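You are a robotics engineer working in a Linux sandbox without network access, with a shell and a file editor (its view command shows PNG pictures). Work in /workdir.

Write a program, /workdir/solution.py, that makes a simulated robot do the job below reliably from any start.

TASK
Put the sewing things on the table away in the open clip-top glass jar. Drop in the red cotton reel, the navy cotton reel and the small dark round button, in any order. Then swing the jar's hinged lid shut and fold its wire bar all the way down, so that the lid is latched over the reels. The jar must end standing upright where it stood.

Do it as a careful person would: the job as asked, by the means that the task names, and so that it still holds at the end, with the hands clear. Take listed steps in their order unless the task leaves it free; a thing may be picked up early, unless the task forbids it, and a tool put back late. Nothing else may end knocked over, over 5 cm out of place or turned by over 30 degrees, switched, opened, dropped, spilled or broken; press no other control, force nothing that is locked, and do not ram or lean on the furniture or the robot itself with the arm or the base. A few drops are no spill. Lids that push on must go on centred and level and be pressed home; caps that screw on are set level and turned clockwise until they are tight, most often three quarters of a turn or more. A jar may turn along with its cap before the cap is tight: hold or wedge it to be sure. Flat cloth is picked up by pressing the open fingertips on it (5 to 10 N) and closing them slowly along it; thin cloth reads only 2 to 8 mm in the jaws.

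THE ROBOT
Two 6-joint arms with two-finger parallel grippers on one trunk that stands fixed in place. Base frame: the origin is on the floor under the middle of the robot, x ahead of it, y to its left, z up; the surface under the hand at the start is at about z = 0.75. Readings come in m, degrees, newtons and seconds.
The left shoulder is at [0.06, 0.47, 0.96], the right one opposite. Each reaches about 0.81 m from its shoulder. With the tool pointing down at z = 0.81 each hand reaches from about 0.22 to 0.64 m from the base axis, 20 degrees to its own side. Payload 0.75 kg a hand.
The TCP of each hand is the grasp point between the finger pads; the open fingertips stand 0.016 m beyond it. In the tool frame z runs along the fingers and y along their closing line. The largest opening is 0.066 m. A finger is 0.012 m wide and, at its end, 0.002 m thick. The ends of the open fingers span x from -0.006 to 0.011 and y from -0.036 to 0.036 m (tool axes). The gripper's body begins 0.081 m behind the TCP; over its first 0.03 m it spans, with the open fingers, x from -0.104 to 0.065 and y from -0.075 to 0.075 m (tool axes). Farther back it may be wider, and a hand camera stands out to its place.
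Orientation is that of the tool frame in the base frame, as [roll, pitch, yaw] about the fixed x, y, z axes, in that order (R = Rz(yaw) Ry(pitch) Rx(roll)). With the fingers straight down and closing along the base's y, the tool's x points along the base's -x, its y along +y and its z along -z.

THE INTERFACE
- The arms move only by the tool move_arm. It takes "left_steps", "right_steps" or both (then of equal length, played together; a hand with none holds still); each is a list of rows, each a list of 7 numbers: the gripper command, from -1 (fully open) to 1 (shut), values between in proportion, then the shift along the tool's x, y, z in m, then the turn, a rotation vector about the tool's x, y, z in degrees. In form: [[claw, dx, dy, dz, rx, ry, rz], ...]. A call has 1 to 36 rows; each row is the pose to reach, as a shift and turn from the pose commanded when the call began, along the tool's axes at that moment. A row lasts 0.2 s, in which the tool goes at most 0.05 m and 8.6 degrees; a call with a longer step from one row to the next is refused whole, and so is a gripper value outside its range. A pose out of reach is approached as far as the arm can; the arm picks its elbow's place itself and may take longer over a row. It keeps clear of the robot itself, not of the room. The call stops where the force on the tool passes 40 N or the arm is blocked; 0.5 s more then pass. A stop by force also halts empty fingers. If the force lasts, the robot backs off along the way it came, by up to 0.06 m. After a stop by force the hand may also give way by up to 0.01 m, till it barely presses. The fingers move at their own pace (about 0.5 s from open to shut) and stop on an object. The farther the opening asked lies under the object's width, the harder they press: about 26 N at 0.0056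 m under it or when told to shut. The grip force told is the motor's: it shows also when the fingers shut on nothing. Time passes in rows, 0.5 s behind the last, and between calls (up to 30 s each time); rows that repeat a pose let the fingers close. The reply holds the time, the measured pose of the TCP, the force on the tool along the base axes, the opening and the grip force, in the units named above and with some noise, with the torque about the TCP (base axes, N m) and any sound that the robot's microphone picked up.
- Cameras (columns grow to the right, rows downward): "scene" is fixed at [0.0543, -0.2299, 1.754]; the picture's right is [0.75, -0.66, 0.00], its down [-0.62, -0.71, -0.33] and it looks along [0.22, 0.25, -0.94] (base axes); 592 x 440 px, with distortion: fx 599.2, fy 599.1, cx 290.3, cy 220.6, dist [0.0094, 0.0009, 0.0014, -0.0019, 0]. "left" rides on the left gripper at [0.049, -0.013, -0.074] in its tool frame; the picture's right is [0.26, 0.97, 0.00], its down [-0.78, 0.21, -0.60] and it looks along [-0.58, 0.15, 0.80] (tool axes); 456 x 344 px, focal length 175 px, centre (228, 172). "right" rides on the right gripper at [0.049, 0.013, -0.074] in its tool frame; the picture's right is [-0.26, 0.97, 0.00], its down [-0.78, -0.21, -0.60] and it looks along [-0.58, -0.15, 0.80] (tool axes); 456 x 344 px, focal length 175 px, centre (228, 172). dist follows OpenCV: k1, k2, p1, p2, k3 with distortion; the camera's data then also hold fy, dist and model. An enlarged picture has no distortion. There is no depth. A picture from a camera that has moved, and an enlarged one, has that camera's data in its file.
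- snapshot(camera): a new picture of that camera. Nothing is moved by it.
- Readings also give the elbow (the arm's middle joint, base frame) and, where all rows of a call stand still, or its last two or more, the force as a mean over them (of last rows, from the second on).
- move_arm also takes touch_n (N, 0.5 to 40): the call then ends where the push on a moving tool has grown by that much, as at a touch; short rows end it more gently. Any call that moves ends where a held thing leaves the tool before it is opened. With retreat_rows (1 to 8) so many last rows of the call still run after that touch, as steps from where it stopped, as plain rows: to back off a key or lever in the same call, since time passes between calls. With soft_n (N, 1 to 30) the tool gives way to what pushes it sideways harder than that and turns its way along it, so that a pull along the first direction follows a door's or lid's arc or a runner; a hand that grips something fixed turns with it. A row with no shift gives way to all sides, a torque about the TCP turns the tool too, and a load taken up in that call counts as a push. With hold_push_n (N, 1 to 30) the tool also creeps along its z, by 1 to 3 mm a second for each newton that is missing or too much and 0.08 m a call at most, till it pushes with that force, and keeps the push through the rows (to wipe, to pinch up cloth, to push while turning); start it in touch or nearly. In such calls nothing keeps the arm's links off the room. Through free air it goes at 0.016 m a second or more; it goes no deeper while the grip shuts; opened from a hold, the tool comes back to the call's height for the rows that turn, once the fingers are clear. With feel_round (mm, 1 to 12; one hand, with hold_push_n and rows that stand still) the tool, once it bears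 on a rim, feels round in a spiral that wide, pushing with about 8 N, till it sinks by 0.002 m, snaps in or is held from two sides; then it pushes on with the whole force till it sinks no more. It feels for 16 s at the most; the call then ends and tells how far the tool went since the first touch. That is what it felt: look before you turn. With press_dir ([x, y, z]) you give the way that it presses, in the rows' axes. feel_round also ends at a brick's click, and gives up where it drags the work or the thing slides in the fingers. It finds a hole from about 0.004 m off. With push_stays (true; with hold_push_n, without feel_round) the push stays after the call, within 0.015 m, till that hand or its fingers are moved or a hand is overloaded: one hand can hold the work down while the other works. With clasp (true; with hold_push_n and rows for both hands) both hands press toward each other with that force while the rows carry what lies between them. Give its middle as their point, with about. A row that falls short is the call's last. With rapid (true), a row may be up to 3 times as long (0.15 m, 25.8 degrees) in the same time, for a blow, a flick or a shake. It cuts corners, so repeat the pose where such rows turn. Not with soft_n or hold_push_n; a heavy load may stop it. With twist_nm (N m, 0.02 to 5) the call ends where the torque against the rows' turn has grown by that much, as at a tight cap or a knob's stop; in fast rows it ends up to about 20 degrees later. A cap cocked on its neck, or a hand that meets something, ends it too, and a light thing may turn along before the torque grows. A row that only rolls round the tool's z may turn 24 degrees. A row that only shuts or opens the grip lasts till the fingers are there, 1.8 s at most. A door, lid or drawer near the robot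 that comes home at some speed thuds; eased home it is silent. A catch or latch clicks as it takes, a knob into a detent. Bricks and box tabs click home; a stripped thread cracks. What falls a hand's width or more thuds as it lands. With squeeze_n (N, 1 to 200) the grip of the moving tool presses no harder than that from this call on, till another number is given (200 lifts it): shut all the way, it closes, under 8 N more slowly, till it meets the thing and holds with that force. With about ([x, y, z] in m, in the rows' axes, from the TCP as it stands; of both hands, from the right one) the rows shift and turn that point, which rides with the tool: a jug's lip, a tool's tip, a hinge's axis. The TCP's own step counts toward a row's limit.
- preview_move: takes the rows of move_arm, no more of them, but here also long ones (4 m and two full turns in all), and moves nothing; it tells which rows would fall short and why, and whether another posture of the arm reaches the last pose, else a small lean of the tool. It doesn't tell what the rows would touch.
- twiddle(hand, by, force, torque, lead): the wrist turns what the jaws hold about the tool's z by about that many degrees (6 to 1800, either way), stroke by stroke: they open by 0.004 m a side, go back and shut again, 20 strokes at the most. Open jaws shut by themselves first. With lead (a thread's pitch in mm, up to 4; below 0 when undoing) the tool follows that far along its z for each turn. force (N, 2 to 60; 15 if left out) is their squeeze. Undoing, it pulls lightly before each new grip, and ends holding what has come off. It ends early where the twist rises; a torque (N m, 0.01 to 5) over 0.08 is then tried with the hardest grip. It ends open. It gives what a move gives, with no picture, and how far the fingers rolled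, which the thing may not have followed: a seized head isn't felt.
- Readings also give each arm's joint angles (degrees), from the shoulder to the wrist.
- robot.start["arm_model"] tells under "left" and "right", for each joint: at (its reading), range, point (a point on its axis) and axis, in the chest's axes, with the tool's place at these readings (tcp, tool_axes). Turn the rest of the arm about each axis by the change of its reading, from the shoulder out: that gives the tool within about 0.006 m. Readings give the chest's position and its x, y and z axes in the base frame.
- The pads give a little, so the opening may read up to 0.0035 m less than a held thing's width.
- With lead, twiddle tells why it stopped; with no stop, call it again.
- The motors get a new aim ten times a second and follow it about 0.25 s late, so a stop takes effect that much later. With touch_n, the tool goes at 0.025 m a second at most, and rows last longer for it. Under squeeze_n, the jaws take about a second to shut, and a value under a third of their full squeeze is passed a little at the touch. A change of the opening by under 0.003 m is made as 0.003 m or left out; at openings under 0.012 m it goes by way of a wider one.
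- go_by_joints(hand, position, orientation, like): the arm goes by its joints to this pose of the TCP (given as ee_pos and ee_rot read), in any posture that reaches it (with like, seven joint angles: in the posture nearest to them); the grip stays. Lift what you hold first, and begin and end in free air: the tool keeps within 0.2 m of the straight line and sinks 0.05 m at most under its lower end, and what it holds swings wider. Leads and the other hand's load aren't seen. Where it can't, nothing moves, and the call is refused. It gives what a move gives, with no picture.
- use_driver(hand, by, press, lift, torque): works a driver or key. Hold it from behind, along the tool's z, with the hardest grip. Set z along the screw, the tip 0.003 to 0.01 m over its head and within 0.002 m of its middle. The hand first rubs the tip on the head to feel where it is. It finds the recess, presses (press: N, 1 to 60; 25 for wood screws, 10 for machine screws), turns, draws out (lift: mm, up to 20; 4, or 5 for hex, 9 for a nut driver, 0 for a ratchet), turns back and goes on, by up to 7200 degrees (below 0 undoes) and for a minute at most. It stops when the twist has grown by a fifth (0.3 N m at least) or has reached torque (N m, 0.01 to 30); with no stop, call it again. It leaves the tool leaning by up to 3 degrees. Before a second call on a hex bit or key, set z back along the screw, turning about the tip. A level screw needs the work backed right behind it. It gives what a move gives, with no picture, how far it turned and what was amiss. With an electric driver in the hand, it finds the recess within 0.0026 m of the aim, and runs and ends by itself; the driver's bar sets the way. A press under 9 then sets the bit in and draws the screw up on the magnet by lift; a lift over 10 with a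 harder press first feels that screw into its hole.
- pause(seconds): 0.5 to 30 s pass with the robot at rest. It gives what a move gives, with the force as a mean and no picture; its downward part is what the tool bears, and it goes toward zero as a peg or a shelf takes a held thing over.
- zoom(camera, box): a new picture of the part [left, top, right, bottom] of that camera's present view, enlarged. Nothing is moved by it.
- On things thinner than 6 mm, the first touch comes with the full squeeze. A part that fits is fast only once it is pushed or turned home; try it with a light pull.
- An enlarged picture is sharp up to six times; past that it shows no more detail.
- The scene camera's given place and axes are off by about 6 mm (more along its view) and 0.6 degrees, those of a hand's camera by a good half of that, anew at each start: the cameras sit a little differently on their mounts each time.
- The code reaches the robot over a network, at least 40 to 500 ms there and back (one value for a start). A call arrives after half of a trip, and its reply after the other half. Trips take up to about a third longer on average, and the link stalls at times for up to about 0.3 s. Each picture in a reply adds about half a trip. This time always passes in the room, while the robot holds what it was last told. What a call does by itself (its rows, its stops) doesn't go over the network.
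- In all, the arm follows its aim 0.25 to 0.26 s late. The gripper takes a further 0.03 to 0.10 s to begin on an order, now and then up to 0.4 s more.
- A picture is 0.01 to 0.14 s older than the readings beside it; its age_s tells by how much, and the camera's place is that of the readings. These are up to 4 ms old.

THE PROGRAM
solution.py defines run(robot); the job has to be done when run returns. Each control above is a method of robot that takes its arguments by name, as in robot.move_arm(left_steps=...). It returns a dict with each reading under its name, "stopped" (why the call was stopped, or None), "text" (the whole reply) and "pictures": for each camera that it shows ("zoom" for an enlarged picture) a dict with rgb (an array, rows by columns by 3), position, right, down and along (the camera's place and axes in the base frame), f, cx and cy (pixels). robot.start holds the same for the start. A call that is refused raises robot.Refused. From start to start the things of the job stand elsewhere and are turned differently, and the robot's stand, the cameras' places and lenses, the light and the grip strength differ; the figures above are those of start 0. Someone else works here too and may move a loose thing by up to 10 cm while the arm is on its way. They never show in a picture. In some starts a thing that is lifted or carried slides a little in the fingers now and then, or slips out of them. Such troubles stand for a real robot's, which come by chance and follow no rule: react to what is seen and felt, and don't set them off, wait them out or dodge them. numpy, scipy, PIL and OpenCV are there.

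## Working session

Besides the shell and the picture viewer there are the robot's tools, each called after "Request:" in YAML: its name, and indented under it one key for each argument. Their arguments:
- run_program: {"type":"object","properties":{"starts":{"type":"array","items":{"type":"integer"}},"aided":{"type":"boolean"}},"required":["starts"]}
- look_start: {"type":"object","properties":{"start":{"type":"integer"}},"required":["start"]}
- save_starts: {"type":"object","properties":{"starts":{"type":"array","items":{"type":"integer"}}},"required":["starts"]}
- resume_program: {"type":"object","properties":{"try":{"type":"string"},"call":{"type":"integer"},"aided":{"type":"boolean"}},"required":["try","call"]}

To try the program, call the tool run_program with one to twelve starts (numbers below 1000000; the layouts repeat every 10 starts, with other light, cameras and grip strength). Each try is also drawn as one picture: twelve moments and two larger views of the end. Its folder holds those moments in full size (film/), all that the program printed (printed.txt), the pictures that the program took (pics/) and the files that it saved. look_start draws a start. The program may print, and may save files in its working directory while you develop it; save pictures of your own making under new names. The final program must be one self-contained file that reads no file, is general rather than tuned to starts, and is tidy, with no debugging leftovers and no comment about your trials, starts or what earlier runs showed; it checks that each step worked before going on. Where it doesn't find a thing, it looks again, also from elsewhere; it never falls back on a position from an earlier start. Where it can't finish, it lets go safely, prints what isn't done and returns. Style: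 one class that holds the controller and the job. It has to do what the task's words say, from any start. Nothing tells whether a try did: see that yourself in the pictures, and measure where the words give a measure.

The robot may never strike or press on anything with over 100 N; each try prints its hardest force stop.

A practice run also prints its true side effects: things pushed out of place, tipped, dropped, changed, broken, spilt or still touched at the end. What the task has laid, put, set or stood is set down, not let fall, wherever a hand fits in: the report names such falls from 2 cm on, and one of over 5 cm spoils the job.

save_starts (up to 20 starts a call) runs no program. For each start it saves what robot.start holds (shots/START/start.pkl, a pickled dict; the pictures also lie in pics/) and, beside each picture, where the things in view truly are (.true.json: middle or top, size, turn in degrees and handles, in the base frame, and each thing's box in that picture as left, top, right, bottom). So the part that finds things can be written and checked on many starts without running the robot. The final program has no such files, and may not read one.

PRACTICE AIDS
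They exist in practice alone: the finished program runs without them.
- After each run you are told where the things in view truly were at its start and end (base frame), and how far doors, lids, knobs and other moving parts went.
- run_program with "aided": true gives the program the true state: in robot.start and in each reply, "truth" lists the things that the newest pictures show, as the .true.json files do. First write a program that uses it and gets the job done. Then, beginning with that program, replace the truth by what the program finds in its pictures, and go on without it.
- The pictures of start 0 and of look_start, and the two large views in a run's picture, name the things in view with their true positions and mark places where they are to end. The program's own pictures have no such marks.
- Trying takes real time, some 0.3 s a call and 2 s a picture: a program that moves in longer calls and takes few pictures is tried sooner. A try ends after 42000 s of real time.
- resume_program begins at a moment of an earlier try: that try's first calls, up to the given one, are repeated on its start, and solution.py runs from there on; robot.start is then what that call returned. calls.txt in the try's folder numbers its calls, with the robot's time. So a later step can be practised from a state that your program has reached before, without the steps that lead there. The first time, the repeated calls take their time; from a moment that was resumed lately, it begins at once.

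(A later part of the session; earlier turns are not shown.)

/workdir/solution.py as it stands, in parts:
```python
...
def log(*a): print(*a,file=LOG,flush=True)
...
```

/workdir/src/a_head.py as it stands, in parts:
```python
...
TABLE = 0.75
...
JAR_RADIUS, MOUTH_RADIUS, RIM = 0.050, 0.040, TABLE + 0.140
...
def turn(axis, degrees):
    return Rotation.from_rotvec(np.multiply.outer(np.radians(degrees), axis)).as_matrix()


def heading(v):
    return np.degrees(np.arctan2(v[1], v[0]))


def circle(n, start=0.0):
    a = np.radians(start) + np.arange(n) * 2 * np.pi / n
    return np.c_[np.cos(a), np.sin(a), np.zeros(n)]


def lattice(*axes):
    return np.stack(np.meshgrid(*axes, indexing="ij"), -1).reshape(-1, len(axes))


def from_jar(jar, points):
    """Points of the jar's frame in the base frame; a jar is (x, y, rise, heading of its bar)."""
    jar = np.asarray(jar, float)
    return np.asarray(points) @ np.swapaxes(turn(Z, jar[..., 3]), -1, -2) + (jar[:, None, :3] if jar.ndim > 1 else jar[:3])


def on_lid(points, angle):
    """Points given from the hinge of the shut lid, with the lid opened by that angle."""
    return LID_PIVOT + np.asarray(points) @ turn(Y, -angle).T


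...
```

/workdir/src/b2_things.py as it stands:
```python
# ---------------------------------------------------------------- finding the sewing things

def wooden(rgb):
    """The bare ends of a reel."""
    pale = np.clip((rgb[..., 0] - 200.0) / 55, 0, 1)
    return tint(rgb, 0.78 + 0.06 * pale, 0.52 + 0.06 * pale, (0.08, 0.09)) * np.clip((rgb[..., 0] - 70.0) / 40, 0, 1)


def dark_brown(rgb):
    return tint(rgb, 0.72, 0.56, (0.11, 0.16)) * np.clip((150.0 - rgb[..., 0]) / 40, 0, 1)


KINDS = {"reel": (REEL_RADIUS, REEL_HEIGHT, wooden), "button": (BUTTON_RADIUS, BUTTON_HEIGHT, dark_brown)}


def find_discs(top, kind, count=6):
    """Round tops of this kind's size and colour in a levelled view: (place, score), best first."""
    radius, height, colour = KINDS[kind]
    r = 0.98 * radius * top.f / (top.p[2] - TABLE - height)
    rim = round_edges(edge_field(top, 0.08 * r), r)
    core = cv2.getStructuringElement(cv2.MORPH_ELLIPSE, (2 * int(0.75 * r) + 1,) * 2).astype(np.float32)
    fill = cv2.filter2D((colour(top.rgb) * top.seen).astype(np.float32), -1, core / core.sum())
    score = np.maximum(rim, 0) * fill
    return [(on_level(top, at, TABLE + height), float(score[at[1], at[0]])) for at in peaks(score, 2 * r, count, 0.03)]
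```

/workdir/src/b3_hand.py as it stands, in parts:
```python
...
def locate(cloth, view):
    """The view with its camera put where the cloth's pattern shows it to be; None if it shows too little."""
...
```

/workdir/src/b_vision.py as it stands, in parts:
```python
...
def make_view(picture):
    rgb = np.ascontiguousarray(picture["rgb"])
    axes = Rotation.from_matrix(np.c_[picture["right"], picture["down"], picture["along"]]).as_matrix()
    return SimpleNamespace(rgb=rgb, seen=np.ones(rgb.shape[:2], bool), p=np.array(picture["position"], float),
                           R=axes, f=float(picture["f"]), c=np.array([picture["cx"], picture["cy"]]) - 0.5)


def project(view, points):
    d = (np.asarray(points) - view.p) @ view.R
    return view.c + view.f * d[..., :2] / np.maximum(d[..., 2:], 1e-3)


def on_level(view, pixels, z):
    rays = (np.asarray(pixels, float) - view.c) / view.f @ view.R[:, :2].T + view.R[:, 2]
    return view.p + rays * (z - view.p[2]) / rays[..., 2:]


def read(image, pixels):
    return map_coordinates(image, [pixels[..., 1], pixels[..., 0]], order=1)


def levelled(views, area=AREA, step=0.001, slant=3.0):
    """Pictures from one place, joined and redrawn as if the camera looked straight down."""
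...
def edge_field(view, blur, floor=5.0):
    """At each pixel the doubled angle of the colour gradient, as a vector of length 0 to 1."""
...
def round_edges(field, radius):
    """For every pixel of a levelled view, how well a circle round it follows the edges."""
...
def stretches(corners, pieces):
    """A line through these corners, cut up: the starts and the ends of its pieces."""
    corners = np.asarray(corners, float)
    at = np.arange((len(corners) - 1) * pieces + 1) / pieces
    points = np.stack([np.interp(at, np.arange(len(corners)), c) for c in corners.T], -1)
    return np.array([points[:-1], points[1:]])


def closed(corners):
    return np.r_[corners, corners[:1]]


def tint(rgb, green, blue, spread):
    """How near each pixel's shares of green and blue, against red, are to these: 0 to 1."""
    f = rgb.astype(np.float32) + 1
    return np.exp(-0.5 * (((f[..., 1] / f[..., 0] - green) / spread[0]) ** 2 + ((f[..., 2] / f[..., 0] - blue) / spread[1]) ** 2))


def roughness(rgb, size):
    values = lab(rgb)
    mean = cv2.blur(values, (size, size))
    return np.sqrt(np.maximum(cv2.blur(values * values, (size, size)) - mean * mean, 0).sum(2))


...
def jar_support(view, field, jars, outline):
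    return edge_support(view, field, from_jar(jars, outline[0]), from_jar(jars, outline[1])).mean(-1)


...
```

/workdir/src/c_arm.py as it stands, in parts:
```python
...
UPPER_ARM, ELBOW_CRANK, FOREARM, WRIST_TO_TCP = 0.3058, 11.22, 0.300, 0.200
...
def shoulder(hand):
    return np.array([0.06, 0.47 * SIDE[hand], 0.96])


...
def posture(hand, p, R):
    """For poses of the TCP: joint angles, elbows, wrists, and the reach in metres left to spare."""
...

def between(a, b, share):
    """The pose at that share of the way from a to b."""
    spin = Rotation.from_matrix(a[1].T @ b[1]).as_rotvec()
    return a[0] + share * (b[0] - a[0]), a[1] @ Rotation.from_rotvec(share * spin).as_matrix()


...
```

View /workdir/tmp/a.png

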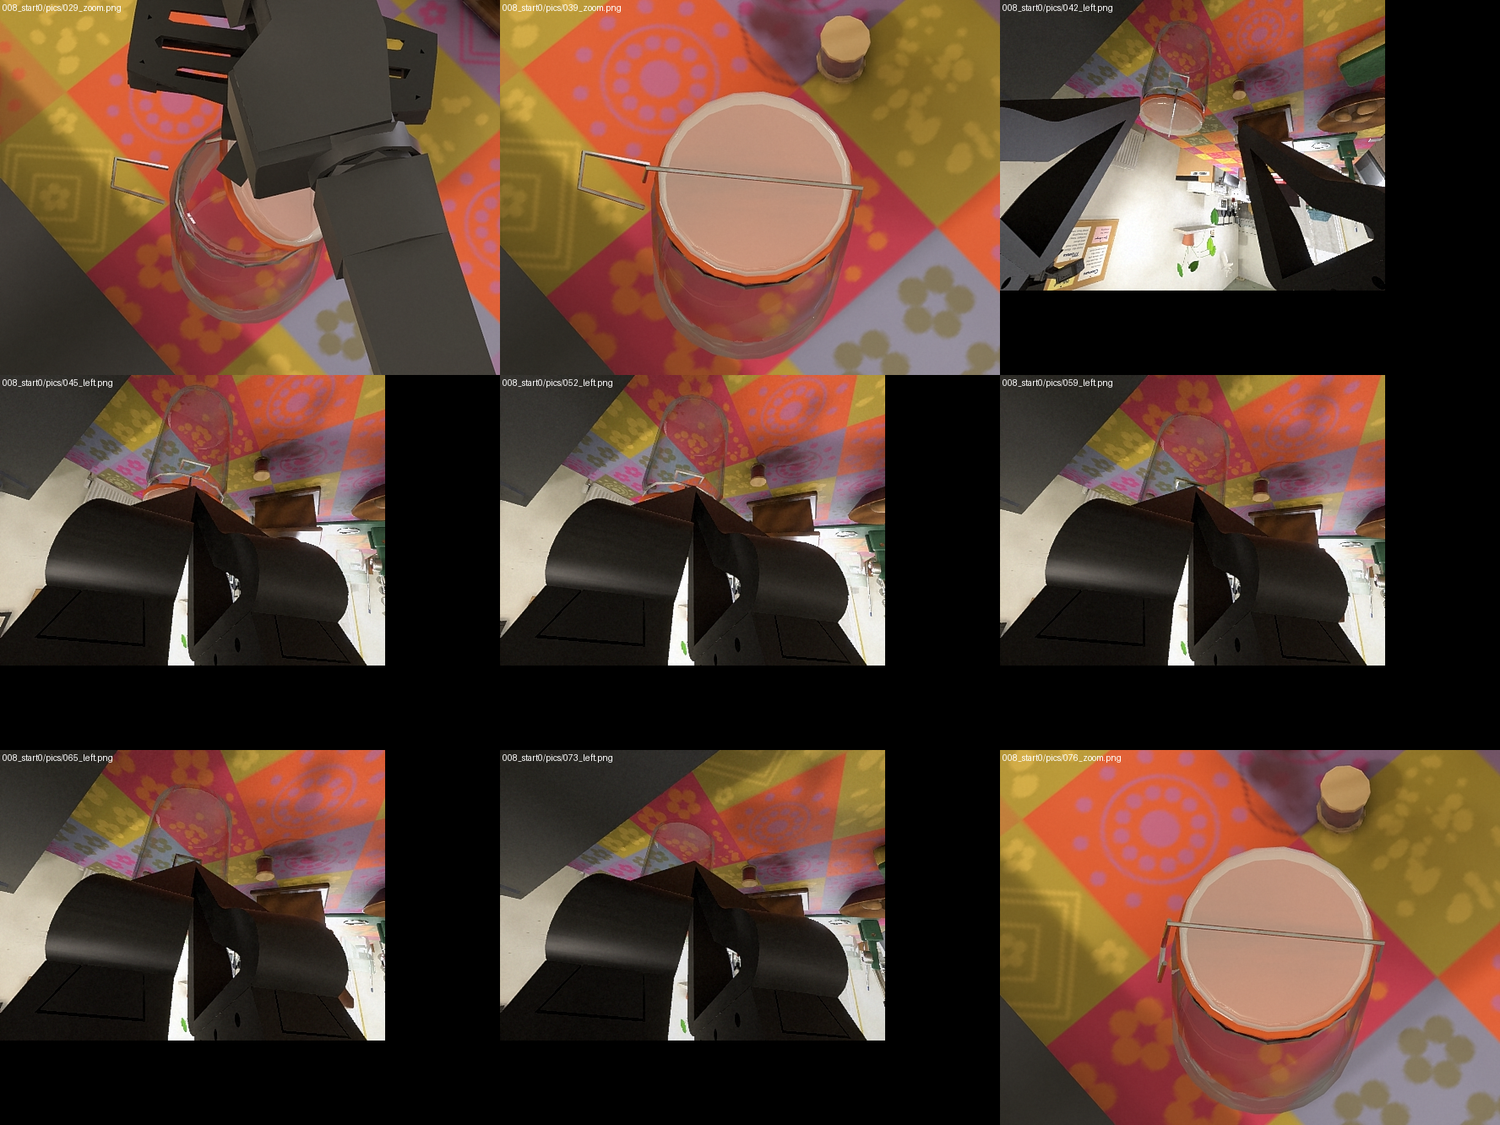

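```bash
cd /workdir
python3 - <<'EOF'
s=open('/workdir/src/c_arm.py').read()
s=s.replace('''def between(a, b, share):''','''def tool_pose(hand, joints):
    """The poses of the TCP at these joint angles."""
    swing, lift, elbow, roll, bend, spin = np.moveaxis(joints, -1, 0)
    frame = turn(Z, swing) @ turn(Y, lift + elbow - 90)
    R = frame @ turn(X, roll) @ turn(Y, bend) @ turn(X, spin) @ turn(Y, 90)
    upper = (turn(Z, swing) @ turn(Y, lift + ELBOW_CRANK))[..., 2]
    return shoulder(hand) + UPPER_ARM * upper + FOREARM * frame[..., 0] + WRIST_TO_TCP * R[..., 2], R


def between(a, b, share):''')
open('/workdir/src/c_arm.py','w').write(s)
EOF
cat > src/c2_solids.py <<'EOF'
# ---------------------------------------------------------------- solids

def box(low, high, origin=np.zeros(3), axes=np.eye(3)):
    low, high = np.array(low, float), np.array(high, float)
    return SimpleNamespace(centre=origin + axes @ (low + high) / 2, axes=axes, half=(high - low) / 2, wall=None)


def cylinder(foot, top, radius, bore=0.0):
    foot, top = np.array(foot, float), np.array(top, float)
    axes = Rotation.align_vectors([top - foot], [Z])[0].as_matrix()
    wall = (radius + bore) / 2 if bore else 0.0
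    return SimpleNamespace(centre=(foot + top) / 2, axes=axes, half=np.array([radius - wall, np.linalg.norm(top - foot) / 2]), wall=wall)


def distance(solids, points):
    """From each point to the nearest of the solids; below zero inside one."""
    flat = np.asarray(points, np.float32).reshape(-1, 3)
    nearest = np.full(len(flat), 1.0, np.float32)
    for solid in solids:
        q = solid.axes.T.astype(np.float32) @ (flat - solid.centre.astype(np.float32)).T
        if solid.wall is not None:
            q = np.array([np.hypot(q[0], q[1]) - np.float32(solid.wall), q[2]])
        out = abs(q) - solid.half[:, None].astype(np.float32)
        nearest = np.minimum(nearest, np.sqrt((np.maximum(out, 0) ** 2).sum(0)) + np.minimum(out.max(0), 0))
    return nearest.reshape(np.shape(points)[:-1])


PLINTH = box([-0.4, -0.8, 0.0], [0.182, 0.8, 0.838])
TABLE_TOP = box([-1, -2, 0.0], [2, 2, TABLE])

# The gripper behind its fingers, in the tool's frame: rail, motor, camera housing with its bracket, hand camera, wrist.
GRIPPER_BODY = [([-0.024, -0.076, -0.110], [0.028, 0.076, -0.077]), ([-0.040, -0.030, -0.145], [0.022, 0.030, -0.086]),
                ([-0.112, -0.023, -0.140], [-0.058, 0.023, -0.094]), ([-0.060, -0.015, -0.138], [-0.040, 0.015, -0.112]),
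                ([0.028, -0.024, -0.094], [0.066, 0.024, -0.070]), ([-0.040, -0.036, -0.220], [0.024, 0.036, -0.145])]
# Sections of a finger, from its tip back: z, least and most x, least and most y beyond half the opening.
FINGER = np.array([[0.016, -0.0022, 0.0078, 0.0, 0.002], [-0.020, -0.016, 0.017, 0.003, 0.017], [-0.040, -0.023, 0.024, 0.005, 0.026],
                   [-0.055, -0.026, 0.031, 0.006, 0.028], [-0.076, -0.020, 0.022, 0.006, 0.028]])


def body_points():
    points = []
    for low, high in GRIPPER_BODY:
        grid = lattice(*(np.linspace(a, b, 2 + int((b - a) / 0.022)) for a, b in zip(low, high)))
        points.append(grid[(np.isclose(grid, low) | np.isclose(grid, high)).any(1)])
    return np.vstack(points)


def finger_points(gap):
    points = []
    for z in np.arange(0.016, -0.07, -0.006):
        x0, x1, y0, y1 = (np.interp(-z, -FINGER[:, 0], column) for column in FINGER.T[1:])
        ys = gap / 2 + np.array([y0, y1])
        points.append(lattice([x0, (x0 + x1) / 2, x1], np.r_[ys, -ys], [z]))
    return np.vstack(points)


BODY_POINTS = body_points()


def placed(points, p, R):
    """Points of the tool's frame in the base frame, for each of the poses."""
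    return p[..., None, :] + points @ np.swapaxes(R, -1, -2)


def jar_solids(jar, lid, bar):
    """The jar with its lid and bar at these angles; None leaves that part out."""
    solids = [cylinder(*from_jar(jar, [TABLE * Z, RIM * Z]), JAR_RADIUS, MOUTH_RADIUS)]
    if lid is not None:
        solids.append(cylinder(*from_jar(jar, on_lid([[JAR_RADIUS, 0, 0], [JAR_RADIUS, 0, LID_THICKNESS]], lid)), JAR_RADIUS))
        solids.append(cylinder(*from_jar(jar, on_lid([[0, 0, LID_THICKNESS], [0.106, 0, LID_THICKNESS]], lid)), 0.003))
    if bar is not None:
        solids.append(box([0, -0.012, -0.002], [BAR_LENGTH + 0.002, 0.012, 0.002],
                          from_jar(jar, BAR_PIVOT), turn(Z, jar[3]) @ turn(Y, 90 - bar)))
    return solids


EOF
cat > src/b4_fixtures.py <<'EOF'
# ---------------------------------------------------------------- finding what else stands on the table

def best_round(top, radius, z, colour):
    """The place and score of the best circle of that radius at that height, filled with that colour."""
    r = radius * top.f / (top.p[2] - z)
    core = cv2.getStructuringElement(cv2.MORPH_ELLIPSE, (2 * int(0.9 * r) + 1,) * 2).astype(np.float32)
    fill = cv2.filter2D((colour * top.seen).astype(np.float32), -1, core / core.sum())
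    score = np.maximum(round_edges(edge_field(top, 1.5), r), 0) * fill
    row, column = np.unravel_index(score.argmax(), score.shape)
    return on_level(top, (column, row), z), float(score[row, column])


def find_mill(top):
    """The coffee mill, by the brass bowl on its square box: its solids, and the score."""
    bowl, score = best_round(top, 0.054, TABLE + 0.153, tint(top.rgb, 0.72, 0.30, (0.14, 0.16)) * (roughness(top.rgb, 5) > 2))
    x, y, _ = bowl
    square = stretches(closed(0.070 * np.sqrt(2) * circle(4, 45)) + (TABLE + 0.096) * Z, 20)
    turns = lattice([x], [y], [0.0], np.arange(0, 90, 1.5))
    yaw = turns[jar_support(top, edge_field(top, 2.0), turns, square).argmax(), 3]
    spokes = circle(36)
    arm = [x, y, TABLE + 0.175] + spokes[:, None] * np.linspace(0.012, 0.045, 10)[:, None]
    grey = top.rgb.min(2) / (top.rgb.max(2) + 10.0)
    knob = np.array([x, y, 0]) + 0.075 * spokes[read(grey, project(top, arm)).mean(1).argmax()]
    return [box([-0.076, -0.076, TABLE], [0.076, 0.076, TABLE + 0.098], np.array([x, y, 0]), turn(Z, yaw)),
            cylinder([x, y, TABLE], [x, y, TABLE + 0.155], 0.056),
            cylinder([x, y, TABLE + 0.175], knob + (TABLE + 0.175) * Z, 0.016),
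            cylinder(knob + (TABLE + 0.17) * Z, knob + (TABLE + 0.218) * Z, 0.018)], score


def find_dish(top):
    """The wooden dish of walnuts: its solids, and the score."""
    rim, score = best_round(top, 0.074, TABLE + 0.036, tint(top.rgb, 0.64, 0.38, (0.10, 0.14)))
    return [cylinder([rim[0], rim[1], TABLE], rim + 0.003 * Z, 0.077)], score


def find_green_things(top):
    """The sponge and its like, as low boxes."""
    rgb = top.rgb.astype(np.float32)
    green = cv2.morphologyEx((rgb[..., 1] > 1.15 * rgb[..., 0] + 3).astype(np.uint8), cv2.MORPH_OPEN, np.ones((9, 9)))
    solids = []
    for contour in cv2.findContours(green, cv2.RETR_EXTERNAL, cv2.CHAIN_APPROX_SIMPLE)[0]:
        corners = on_level(top, cv2.boxPoints(cv2.minAreaRect(contour)), TABLE + 0.032)
        length, width = np.linalg.norm(corners[[1, 3]] - corners[0], axis=1) / 2 + 0.004
        if min(length, width) > 0.015:
            solids.append(box([-length, -width, -0.032], [length, width, 0.002], corners.mean(0), turn(Z, heading(corners[1] - corners[0]))))
    return solids


EOF
cat > dev/build.sh <<'EOF'
#!/bin/sh
cd /workdir; cat src/a_head.py src/b_vision.py src/b2_things.py src/b3_hand.py src/c_arm.py src/c2_solids.py src/b4_fixtures.py "$@" > solution.py
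EOF
cat > dev/load.py <<'EOF'
import pickle,time,glob,json
for f in ('a_head','b_vision','b2_things','b3_hand','c_arm','c2_solids','b4_fixtures'): exec(open(f'/workdir/src/{f}.py').read())
np.set_printoptions(precision=3, suppress=True, linewidth=200)
EOF
cat > dev/t12.py <<'EOF'
exec(open('dev/load.py').read())
print(len(BODY_POINTS),len(finger_points(0)))
q=np.array([30,10,90,20,70,-100.]); print(posture('left',*tool_pose('left',q))[0])
for i in range(10):
    D=pickle.load(open(f'runs/007_start{i}/data.pkl','rb')); T=D['truth']
    top=levelled([make_view(x) for x in D['tiles']])
    m,s=find_mill(top); d,s2=find_dish(top); sp=np.array(T['sponge']['centre'])
    print(i,'mill',round(s,2),(m[0].centre-sp-[.17,-.2,0])[:2],round(heading(m[0].axes[:,0])),(m[3].centre-m[0].centre)[:2],'dish',round(s2,2),(d[0].centre-sp-[.17,0,0])[:2],[(g.centre-sp)[:2] for g in find_green_things(top)])
    out=[]
    for h,pic,_ in D['hand'][::2]:
        w=locate(top,make_view(pic)); t=levelled([w]); m,s=find_mill(t); d,s2=find_dish(t)
        out+=[h,round(s,2),(m[0].centre-sp-[.17,-.2,0])[:2],round(s2,2),(d[0].centre-sp-[.17,0,0])[:2]]
    print('     ',*out)
EOF
python3 dev/t12.py | sed 's/array//g'
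```

```text
330 180
[  30.   10.   90.   20.   70. -100.]
0 mill 0.44 [ 0.006 -0.005] 0 [0.013 0.074] dish 0.53 [ 0.006 -0.006] [([ 0.361, -0.127]), ([ 0.006, -0.007])]
      left 0.08 [-0.144  0.174] 0.29 [ 0.005 -0.006] right 0.05 [-0.151  0.026] 0.17 [ 0.005 -0.008]
1 mill 0.48 [0.    0.004] 0 [0.013 0.074] dish 0.46 [0.001 0.004] [([ 0.34, -0.17]), ([0.003, 0.002])]
      left 0.06 [-0.144  0.168] 0.22 [-0.002  0.003] right 0.06 [-0.155  0.037] 0.19 [-0.002  0.   ]
2 mill 0.44 [-0.007  0.007] 0 [0.    0.075] dish 0.25 [-0.007  0.009] [([-0.007,  0.008])]
      left 0.12 [-0.119  0.173] 0.41 [-0.007  0.009] right 0.08 [-0.012  0.001] 0.1 [-0.032 -0.203]
3 mill 0.3 [-0.01  -0.001] 0 [0.    0.075] dish 0.1 [-0.001 -0.214] []
      left 0.07 [-0.158  0.158] 0.2 [-0.011 -0.003] right 0.04 [-0.314 -0.11 ] 0.1 [-0.044 -0.213]
4 mill 0.45 [0.006 0.004] 0 [0.    0.075] dish 0.41 [0.011 0.006] [([ 0.366, -0.1  ]), ([0.01 , 0.007])]
      left 0.09 [-0.118  0.175] 0.37 [0.01  0.006] right 0.04 [-0.003 -0.007] 0.11 [-0.019 -0.199]
5 mill 0.39 [ 0.009 -0.006] 0 [0.013 0.074] dish 0.5 [ 0.01  -0.008] [([ 0.013, -0.01 ])]
      left 0.1 [-0.001  0.   ] 0.13 [ 0.179 -0.3  ] right 0.02 [-0.127 -0.064] 0.04 [-0.29  -0.257]
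6 mill 0.4 [ 0.005 -0.004] 0 [0.    0.075] dish 0.48 [ 0.006 -0.004] [([ 0.365, -0.097]), ([ 0.005, -0.004])]
      left 0.07 [-0.285  0.028] 0.11 [-0.03  -0.192] right 0.05 [-0.129  0.057] 0.13 [ 0.003 -0.007]
7 mill 0.27 [0.001 0.002] 0 [0.013 0.074] dish 0.37 [0.003 0.002] [([0.004, 0.002])]
      left 0.13 [-0.005  0.004] 0.11 [ 0.18  -0.279] right 0.06 [-0.296  0.002] 0.17 [ 0.001 -0.001]
8 mill 0.43 [0.002 0.007] 0 [0.    0.075] dish 0.33 [0.001 0.007] [([ 0.37 , -0.098]), ([-0.   ,  0.007])]
      left 0.07 [-0.149  0.191] 0.28 [-0.002  0.009] right 0.07 [-0.004  0.004] 0.09 [0.002 0.011]
9 mill 0.44 [ 0.011 -0.003] 0 [0.013 0.074] dish 0.47 [ 0.013 -0.001] [([ 0.353, -0.102]), ([ 0.011, -0.002])]
      left 0.06 [-0.124  0.159] 0.14 [ 0.01  -0.002] right 0.04 [-0.307 -0.009] 0.04 [-0.038 -0.228]
```

```bash
cd /workdir; ls -la . src dev; wc -l src/*; cat dev/build.sh
```

```text
.:
total 64
drwxr-xr-x  9 agent agent  4096 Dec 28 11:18 .
drwxr-xr-x 22 root  root   4096 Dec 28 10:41 ..
drwxr-xr-x  2 agent agent  4096 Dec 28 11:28 dev
drwxr-xr-x  2 agent agent  4096 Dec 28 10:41 pics
drwxr-xr-x 18 agent agent  4096 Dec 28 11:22 runs
drwxr-xr-x 22 agent agent  4096 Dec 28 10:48 shots
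-rw-r--r--  1 agent agent 22687 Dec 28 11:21 solution.py
drwxr-xr-x  2 agent agent  4096 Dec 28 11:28 src
drwxr-xr-x  3 agent agent  4096 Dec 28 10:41 start0
drwxr-xr-x  2 agent agent  4096 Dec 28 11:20 tmp

dev:
total 108
drwxr-xr-x 2 agent agent 4096 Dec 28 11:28 .
drwxr-xr-x 9 agent agent 4096 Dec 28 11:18 ..
-rwxr-xr-x 1 agent agent  157 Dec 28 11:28 build.sh
-rw-r--r-- 1 agent agent 4143 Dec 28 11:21 ctl.py
-rw-r--r-- 1 agent agent 1420 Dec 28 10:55 e1.py
-rw-r--r-- 1 agent agent  898 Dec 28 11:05 e2.py
-rw-r--r-- 1 agent agent 1411 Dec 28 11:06 e3.py
-rw-r--r-- 1 agent agent  963 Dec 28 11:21 e4.py
-rw-r--r-- 1 agent agent  715 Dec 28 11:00 kin.py
-rw-r--r-- 1 agent agent 2626 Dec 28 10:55 lib0.py
-rw-r--r-- 1 agent agent  222 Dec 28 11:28 load.py
-rw-r--r-- 1 agent agent  524 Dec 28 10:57 mont.py
-rw-r--r-- 1 agent agent  571 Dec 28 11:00 t1.py
-rw-r--r-- 1 agent agent  932 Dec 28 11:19 t10.py
-rw-r--r-- 1 agent agent 3282 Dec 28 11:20 t11.py
-rw-r--r-- 1 agent agent  881 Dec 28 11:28 t12.py
-rw-r--r-- 1 agent agent  897 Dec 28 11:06 t2.py
-rw-r--r-- 1 agent agent  645 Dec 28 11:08 t3.py
-rw-r--r-- 1 agent agent  676 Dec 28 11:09 t4.py
-rw-r--r-- 1 agent agent  756 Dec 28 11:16 t5.py
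-rw-r--r-- 1 agent agent 2551 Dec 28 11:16 t6.py
-rw-r--r-- 1 agent agent 1908 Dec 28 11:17 t7.py
-rw-r--r-- 1 agent agent  850 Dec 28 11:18 t8.py
-rw-r--r-- 1 agent agent  669 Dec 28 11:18 t9.py
-rw-r--r-- 1 agent agent 4798 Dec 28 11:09 vis.py

src:
total 44
drwxr-xr-x 2 agent agent 4096 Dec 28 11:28 .
drwxr-xr-x 9 agent agent 4096 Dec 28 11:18 ..
-rw-r--r-- 1 agent agent 2068 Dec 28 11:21 a_head.py
-rw-r--r-- 1 agent agent 1192 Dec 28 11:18 b2_things.py
-rw-r--r-- 1 agent agent 4518 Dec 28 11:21 b3_hand.py
-rw-r--r-- 1 agent agent 2772 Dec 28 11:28 b4_fixtures.py
-rw-r--r-- 1 agent agent 7056 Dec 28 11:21 b_vision.py
-rw-r--r-- 1 agent agent 3755 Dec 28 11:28 c2_solids.py
-rw-r--r-- 1 agent agent 3203 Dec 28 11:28 c_arm.py
   62 src/a_head.py
   26 src/b2_things.py
   83 src/b3_hand.py
   48 src/b4_fixtures.py
  156 src/b_vision.py
   76 src/c2_solids.py
   69 src/c_arm.py
  520 total
#!/bin/sh
cd /workdir; cat src/a_head.py src/b_vision.py src/b2_things.py src/b3_hand.py src/c_arm.py src/c2_solids.py src/b4_fixtures.py "$@" > solution.py
```

```bash
cd /workdir; cat src/a_head.py src/b_vision.py src/b2_things.py
```

```text
from types import SimpleNamespace

import cv2
import numpy as np
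from scipy.ndimage import map_coordinates, maximum_filter
from scipy.optimize import least_squares, minimize
from scipy.spatial.transform import Rotation

X, Y, Z = np.eye(3)
TABLE = 0.75
AREA = np.array([[0.12, -0.50], [0.86, 0.50]])      # corners of the mapped part of the table

# The things. The jar's frame has x from its axis toward the wire bar, and z as the base's.
REEL_RADIUS, REEL_HEIGHT = 0.014, 0.034
BUTTON_RADIUS, BUTTON_HEIGHT = 0.012, 0.005
JAR_RADIUS, MOUTH_RADIUS, RIM = 0.050, 0.040, TABLE + 0.140
RING_RADIUS, RING_LEVEL = 0.0463, TABLE + 0.131
LID_RADIUS, LID_THICKNESS, LID_OPEN = 0.0486, 0.013, 115.0
LID_PIVOT = np.array([-0.050, 0.0, RIM])
BAR_LENGTH, BAR_OPEN = 0.033, 110.0
BAR_PIVOT = np.array([0.0525, 0.0, TABLE + 0.130])


# ---------------------------------------------------------------- geometry

def unit(v):
    return np.asarray(v, float) / np.linalg.norm(v, axis=-1, keepdims=True)


def turn(axis, degrees):
    return Rotation.from_rotvec(np.multiply.outer(np.radians(degrees), axis)).as_matrix()


def heading(v):
    return np.degrees(np.arctan2(v[1], v[0]))


def circle(n, start=0.0):
    a = np.radians(start) + np.arange(n) * 2 * np.pi / n
    return np.c_[np.cos(a), np.sin(a), np.zeros(n)]


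def lattice(*axes):
    return np.stack(np.meshgrid(*axes, indexing="ij"), -1).reshape(-1, len(axes))


def from_jar(jar, points):
    """Points of the jar's frame in the base frame; a jar is (x, y, rise, heading of its bar)."""
    jar = np.asarray(jar, float)
    return np.asarray(points) @ np.swapaxes(turn(Z, jar[..., 3]), -1, -2) + (jar[:, None, :3] if jar.ndim > 1 else jar[:3])


def on_lid(points, angle):
    """Points given from the hinge of the shut lid, with the lid opened by that angle."""
    return LID_PIVOT + np.asarray(points) @ turn(Y, -angle).T


def on_bar(points, angle):
    """Points given from the pivot of the bar, x along it, with the bar raised by that angle."""
    return BAR_PIVOT + np.asarray(points) @ turn(Y, 90 - angle).T


# ---------------------------------------------------------------- pictures

def make_view(picture):
    rgb = np.ascontiguousarray(picture["rgb"])
    axes = Rotation.from_matrix(np.c_[picture["right"], picture["down"], picture["along"]]).as_matrix()
    return SimpleNamespace(rgb=rgb, seen=np.ones(rgb.shape[:2], bool), p=np.array(picture["position"], float),
                           R=axes, f=float(picture["f"]), c=np.array([picture["cx"], picture["cy"]]) - 0.5)


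def project(view, points):
    d = (np.asarray(points) - view.p) @ view.R
    return view.c + view.f * d[..., :2] / np.maximum(d[..., 2:], 1e-3)


def on_level(view, pixels, z):
    rays = (np.asarray(pixels, float) - view.c) / view.f @ view.R[:, :2].T + view.R[:, 2]
    return view.p + rays * (z - view.p[2]) / rays[..., 2:]


def read(image, pixels):
    return map_coordinates(image, [pixels[..., 1], pixels[..., 0]], order=1)


def levelled(views, area=AREA, step=0.001, slant=3.0):
    """Pictures from one place, joined and redrawn as if the camera looked straight down."""
    xs, ys = (np.arange(lo, hi, step) for lo, hi in zip(*area))
    ground = lattice(xs, ys, [TABLE]).reshape(len(xs), len(ys), 3)
    eye = views[0].p
    rgb, seen = np.zeros(ground.shape, np.uint8), np.zeros(ground.shape[:2], bool)
    steep = np.linalg.norm(ground - eye, axis=2) < slant * (eye[2] - TABLE)
    for view in views:
        uv = project(view, ground).astype(np.float32)
        new = steep & ~seen & (cv2.remap(view.seen.astype(np.float32), uv, None, cv2.INTER_LINEAR) > 0.99)
        rgb[new] = cv2.remap(view.rgb, uv, None, cv2.INTER_LINEAR)[new]
        seen |= new
    return SimpleNamespace(rgb=rgb, seen=seen, p=eye, R=np.c_[Y, X, -Z], f=(eye[2] - TABLE) / step,
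                           c=(eye[1::-1] - area[0][::-1]) / step)


def lab(rgb):
    return cv2.cvtColor(rgb, cv2.COLOR_RGB2LAB).astype(np.float32)


def edge_field(view, blur, floor=5.0):
    """At each pixel the doubled angle of the colour gradient, as a vector of length 0 to 1."""
    smooth = cv2.GaussianBlur(lab(view.rgb), (0, 0), 0.8)
    gx, gy = cv2.Sobel(smooth, -1, 1, 0) / 8, cv2.Sobel(smooth, -1, 0, 1) / 8
    tensor = np.dstack([(gx * gx - gy * gy).sum(2), (2 * gx * gy).sum(2), (gx * gx + gy * gy).sum(2)])
    tensor *= cv2.erode(view.seen.astype(np.uint8), np.ones((7, 7)))[..., None]
    return cv2.GaussianBlur(tensor[..., :2] / (tensor[..., 2:] + floor ** 2), (0, 0), blur)


def edge_support(view, field, starts, ends):
    """How well the picture's edges follow each short stretch of a model."""
    a, b = project(view, starts), project(view, ends)
    along, middle = unit(b - a + 1e-9), (a + b) / 2
    return (read(field[..., 0], middle) * (along[..., 1] ** 2 - along[..., 0] ** 2)
            - read(field[..., 1], middle) * 2 * along[..., 0] * along[..., 1])


def round_edges(field, radius):
    """For every pixel of a levelled view, how well a circle round it follows the edges."""
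    n = int(radius) + 2
    dx, dy = np.meshgrid(*[np.arange(-n, n + 1, dtype=np.float32)] * 2)
    r = np.hypot(dx, dy) + 1e-6
    band = np.clip(1 - abs(r - radius), 0, 1).astype(np.float32)
    band /= band.sum() * r * r
    return cv2.filter2D(field[..., 0], -1, band * (dx * dx - dy * dy)) + cv2.filter2D(field[..., 1], -1, band * 2 * dx * dy)


def peaks(score, spacing, count, least):
    rows, columns = np.nonzero((score == maximum_filter(score, int(spacing))) & (score > least))
    order = np.argsort(-score[rows, columns])[:count]
    return np.c_[columns, rows][order]


def climb(score, guess, steps):
    """The nearest maximum of a function, and its value."""
    guess, steps = np.asarray(guess, float), np.asarray(steps, float)
    simplex = np.r_[np.zeros((1, len(guess))), np.eye(len(guess))]
    best = minimize(lambda x: -score(guess + x * steps), simplex[0], method="Nelder-Mead",
                    options=dict(initial_simplex=simplex, xatol=0.03, fatol=1e-4))
    return guess + best.x * steps, -best.fun


def stretches(corners, pieces):
    """A line through these corners, cut up: the starts and the ends of its pieces."""
    corners = np.asarray(corners, float)
    at = np.arange((len(corners) - 1) * pieces + 1) / pieces
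    points = np.stack([np.interp(at, np.arange(len(corners)), c) for c in corners.T], -1)
    return np.array([points[:-1], points[1:]])


def closed(corners):
    return np.r_[corners, corners[:1]]


def tint(rgb, green, blue, spread):
    """How near each pixel's shares of green and blue, against red, are to these: 0 to 1."""
    f = rgb.astype(np.float32) + 1
    return np.exp(-0.5 * (((f[..., 1] / f[..., 0] - green) / spread[0]) ** 2 + ((f[..., 2] / f[..., 0] - blue) / spread[1]) ** 2))


def roughness(rgb, size):
    values = lab(rgb)
    mean = cv2.blur(values, (size, size))
    return np.sqrt(np.maximum(cv2.blur(values * values, (size, size)) - mean * mean, 0).sum(2))


# ---------------------------------------------------------------- finding the jar

def ring_outline():
    return stretches(closed(RING_RADIUS * circle(14, 90)) + RING_LEVEL * Z, 5)


def lid_outline(angle):
    return stretches(on_lid(closed(LID_RADIUS * circle(20)) + [JAR_RADIUS, 0, 0.001], angle), 4)


def bar_outline(angle):
    return stretches(on_bar([[0, -0.011, 0], [BAR_LENGTH, -0.009, 0], [BAR_LENGTH, 0.009, 0], [0, 0.011, 0]], angle), 10)


def jar_support(view, field, jars, outline):
    return edge_support(view, field, from_jar(jars, outline[0]), from_jar(jars, outline[1])).mean(-1)


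def find_open_jar(top):
    """Search a levelled view for the neck ring with the open lid on one side and the bar on the other."""
    field = edge_field(top, 1.0)
    rings = round_edges(field, 0.99 * RING_RADIUS * top.f / (top.p[2] - RING_LEVEL))
    seal = tint(top.rgb, 0.40, 0.15, (0.10, 0.12)) * (roughness(top.rgb, 7) < 7)
    outline = np.concatenate([ring_outline(), lid_outline(LID_OPEN), bar_outline(BAR_OPEN)], 1)
    face = on_lid(np.vstack([r * circle(12) for r in (0.012, 0.024, 0.036)]) + JAR_RADIUS * X, LID_OPEN)

    def score(jars):
        return jar_support(top, field, jars, outline) + 0.3 * read(seal, project(top, from_jar(jars, face))).mean(-1)

    found = []
    for pixel in peaks(rings, 9, 12, 0.03):
        x, y, _ = on_level(top, pixel, RING_LEVEL)
        jars = lattice([x], [y], [0.0], np.arange(0, 360, 2))
        found.append(climb(score, jars[score(jars).argmax()], [0.001, 0.001, 0.005, 1.5]))
    return max(found, key=lambda f: f[1], default=(None, 0.0))


def fit_jar(views, guess, outline, rise=0.008):
    """The jar's place that agrees best with these close views, and the agreement."""
    jar = np.array(guess, float)
    for blur in (0.0015, 0.0006):
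        fields = [edge_field(v, max(0.7, blur * v.f / np.linalg.norm(from_jar(jar, RIM * Z) - v.p)), 8.0) for v in views]
        jar, support = climb(lambda j: np.mean([jar_support(v, f, j, outline) for v, f in zip(views, fields)])
                             - 0.002 * (j[2] / rise) ** 2, jar, [blur, blur, 2 * blur, 1.0])
    return jar, support


# ---------------------------------------------------------------- finding the sewing things

def wooden(rgb):
    """The bare ends of a reel."""
    pale = np.clip((rgb[..., 0] - 200.0) / 55, 0, 1)
    return tint(rgb, 0.78 + 0.06 * pale, 0.52 + 0.06 * pale, (0.08, 0.09)) * np.clip((rgb[..., 0] - 70.0) / 40, 0, 1)


def dark_brown(rgb):
    return tint(rgb, 0.72, 0.56, (0.11, 0.16)) * np.clip((150.0 - rgb[..., 0]) / 40, 0, 1)


KINDS = {"reel": (REEL_RADIUS, REEL_HEIGHT, wooden), "button": (BUTTON_RADIUS, BUTTON_HEIGHT, dark_brown)}


def find_discs(top, kind, count=6):
    """Round tops of this kind's size and colour in a levelled view: (place, score), best first."""
    radius, height, colour = KINDS[kind]
    r = 0.98 * radius * top.f / (top.p[2] - TABLE - height)
    rim = round_edges(edge_field(top, 0.08 * r), r)
    core = cv2.getStructuringElement(cv2.MORPH_ELLIPSE, (2 * int(0.75 * r) + 1,) * 2).astype(np.float32)
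    fill = cv2.filter2D((colour(top.rgb) * top.seen).astype(np.float32), -1, core / core.sum())
    score = np.maximum(rim, 0) * fill
    return [(on_level(top, at, TABLE + height), float(score[at[1], at[0]])) for at in peaks(score, 2 * r, count, 0.03)]
```

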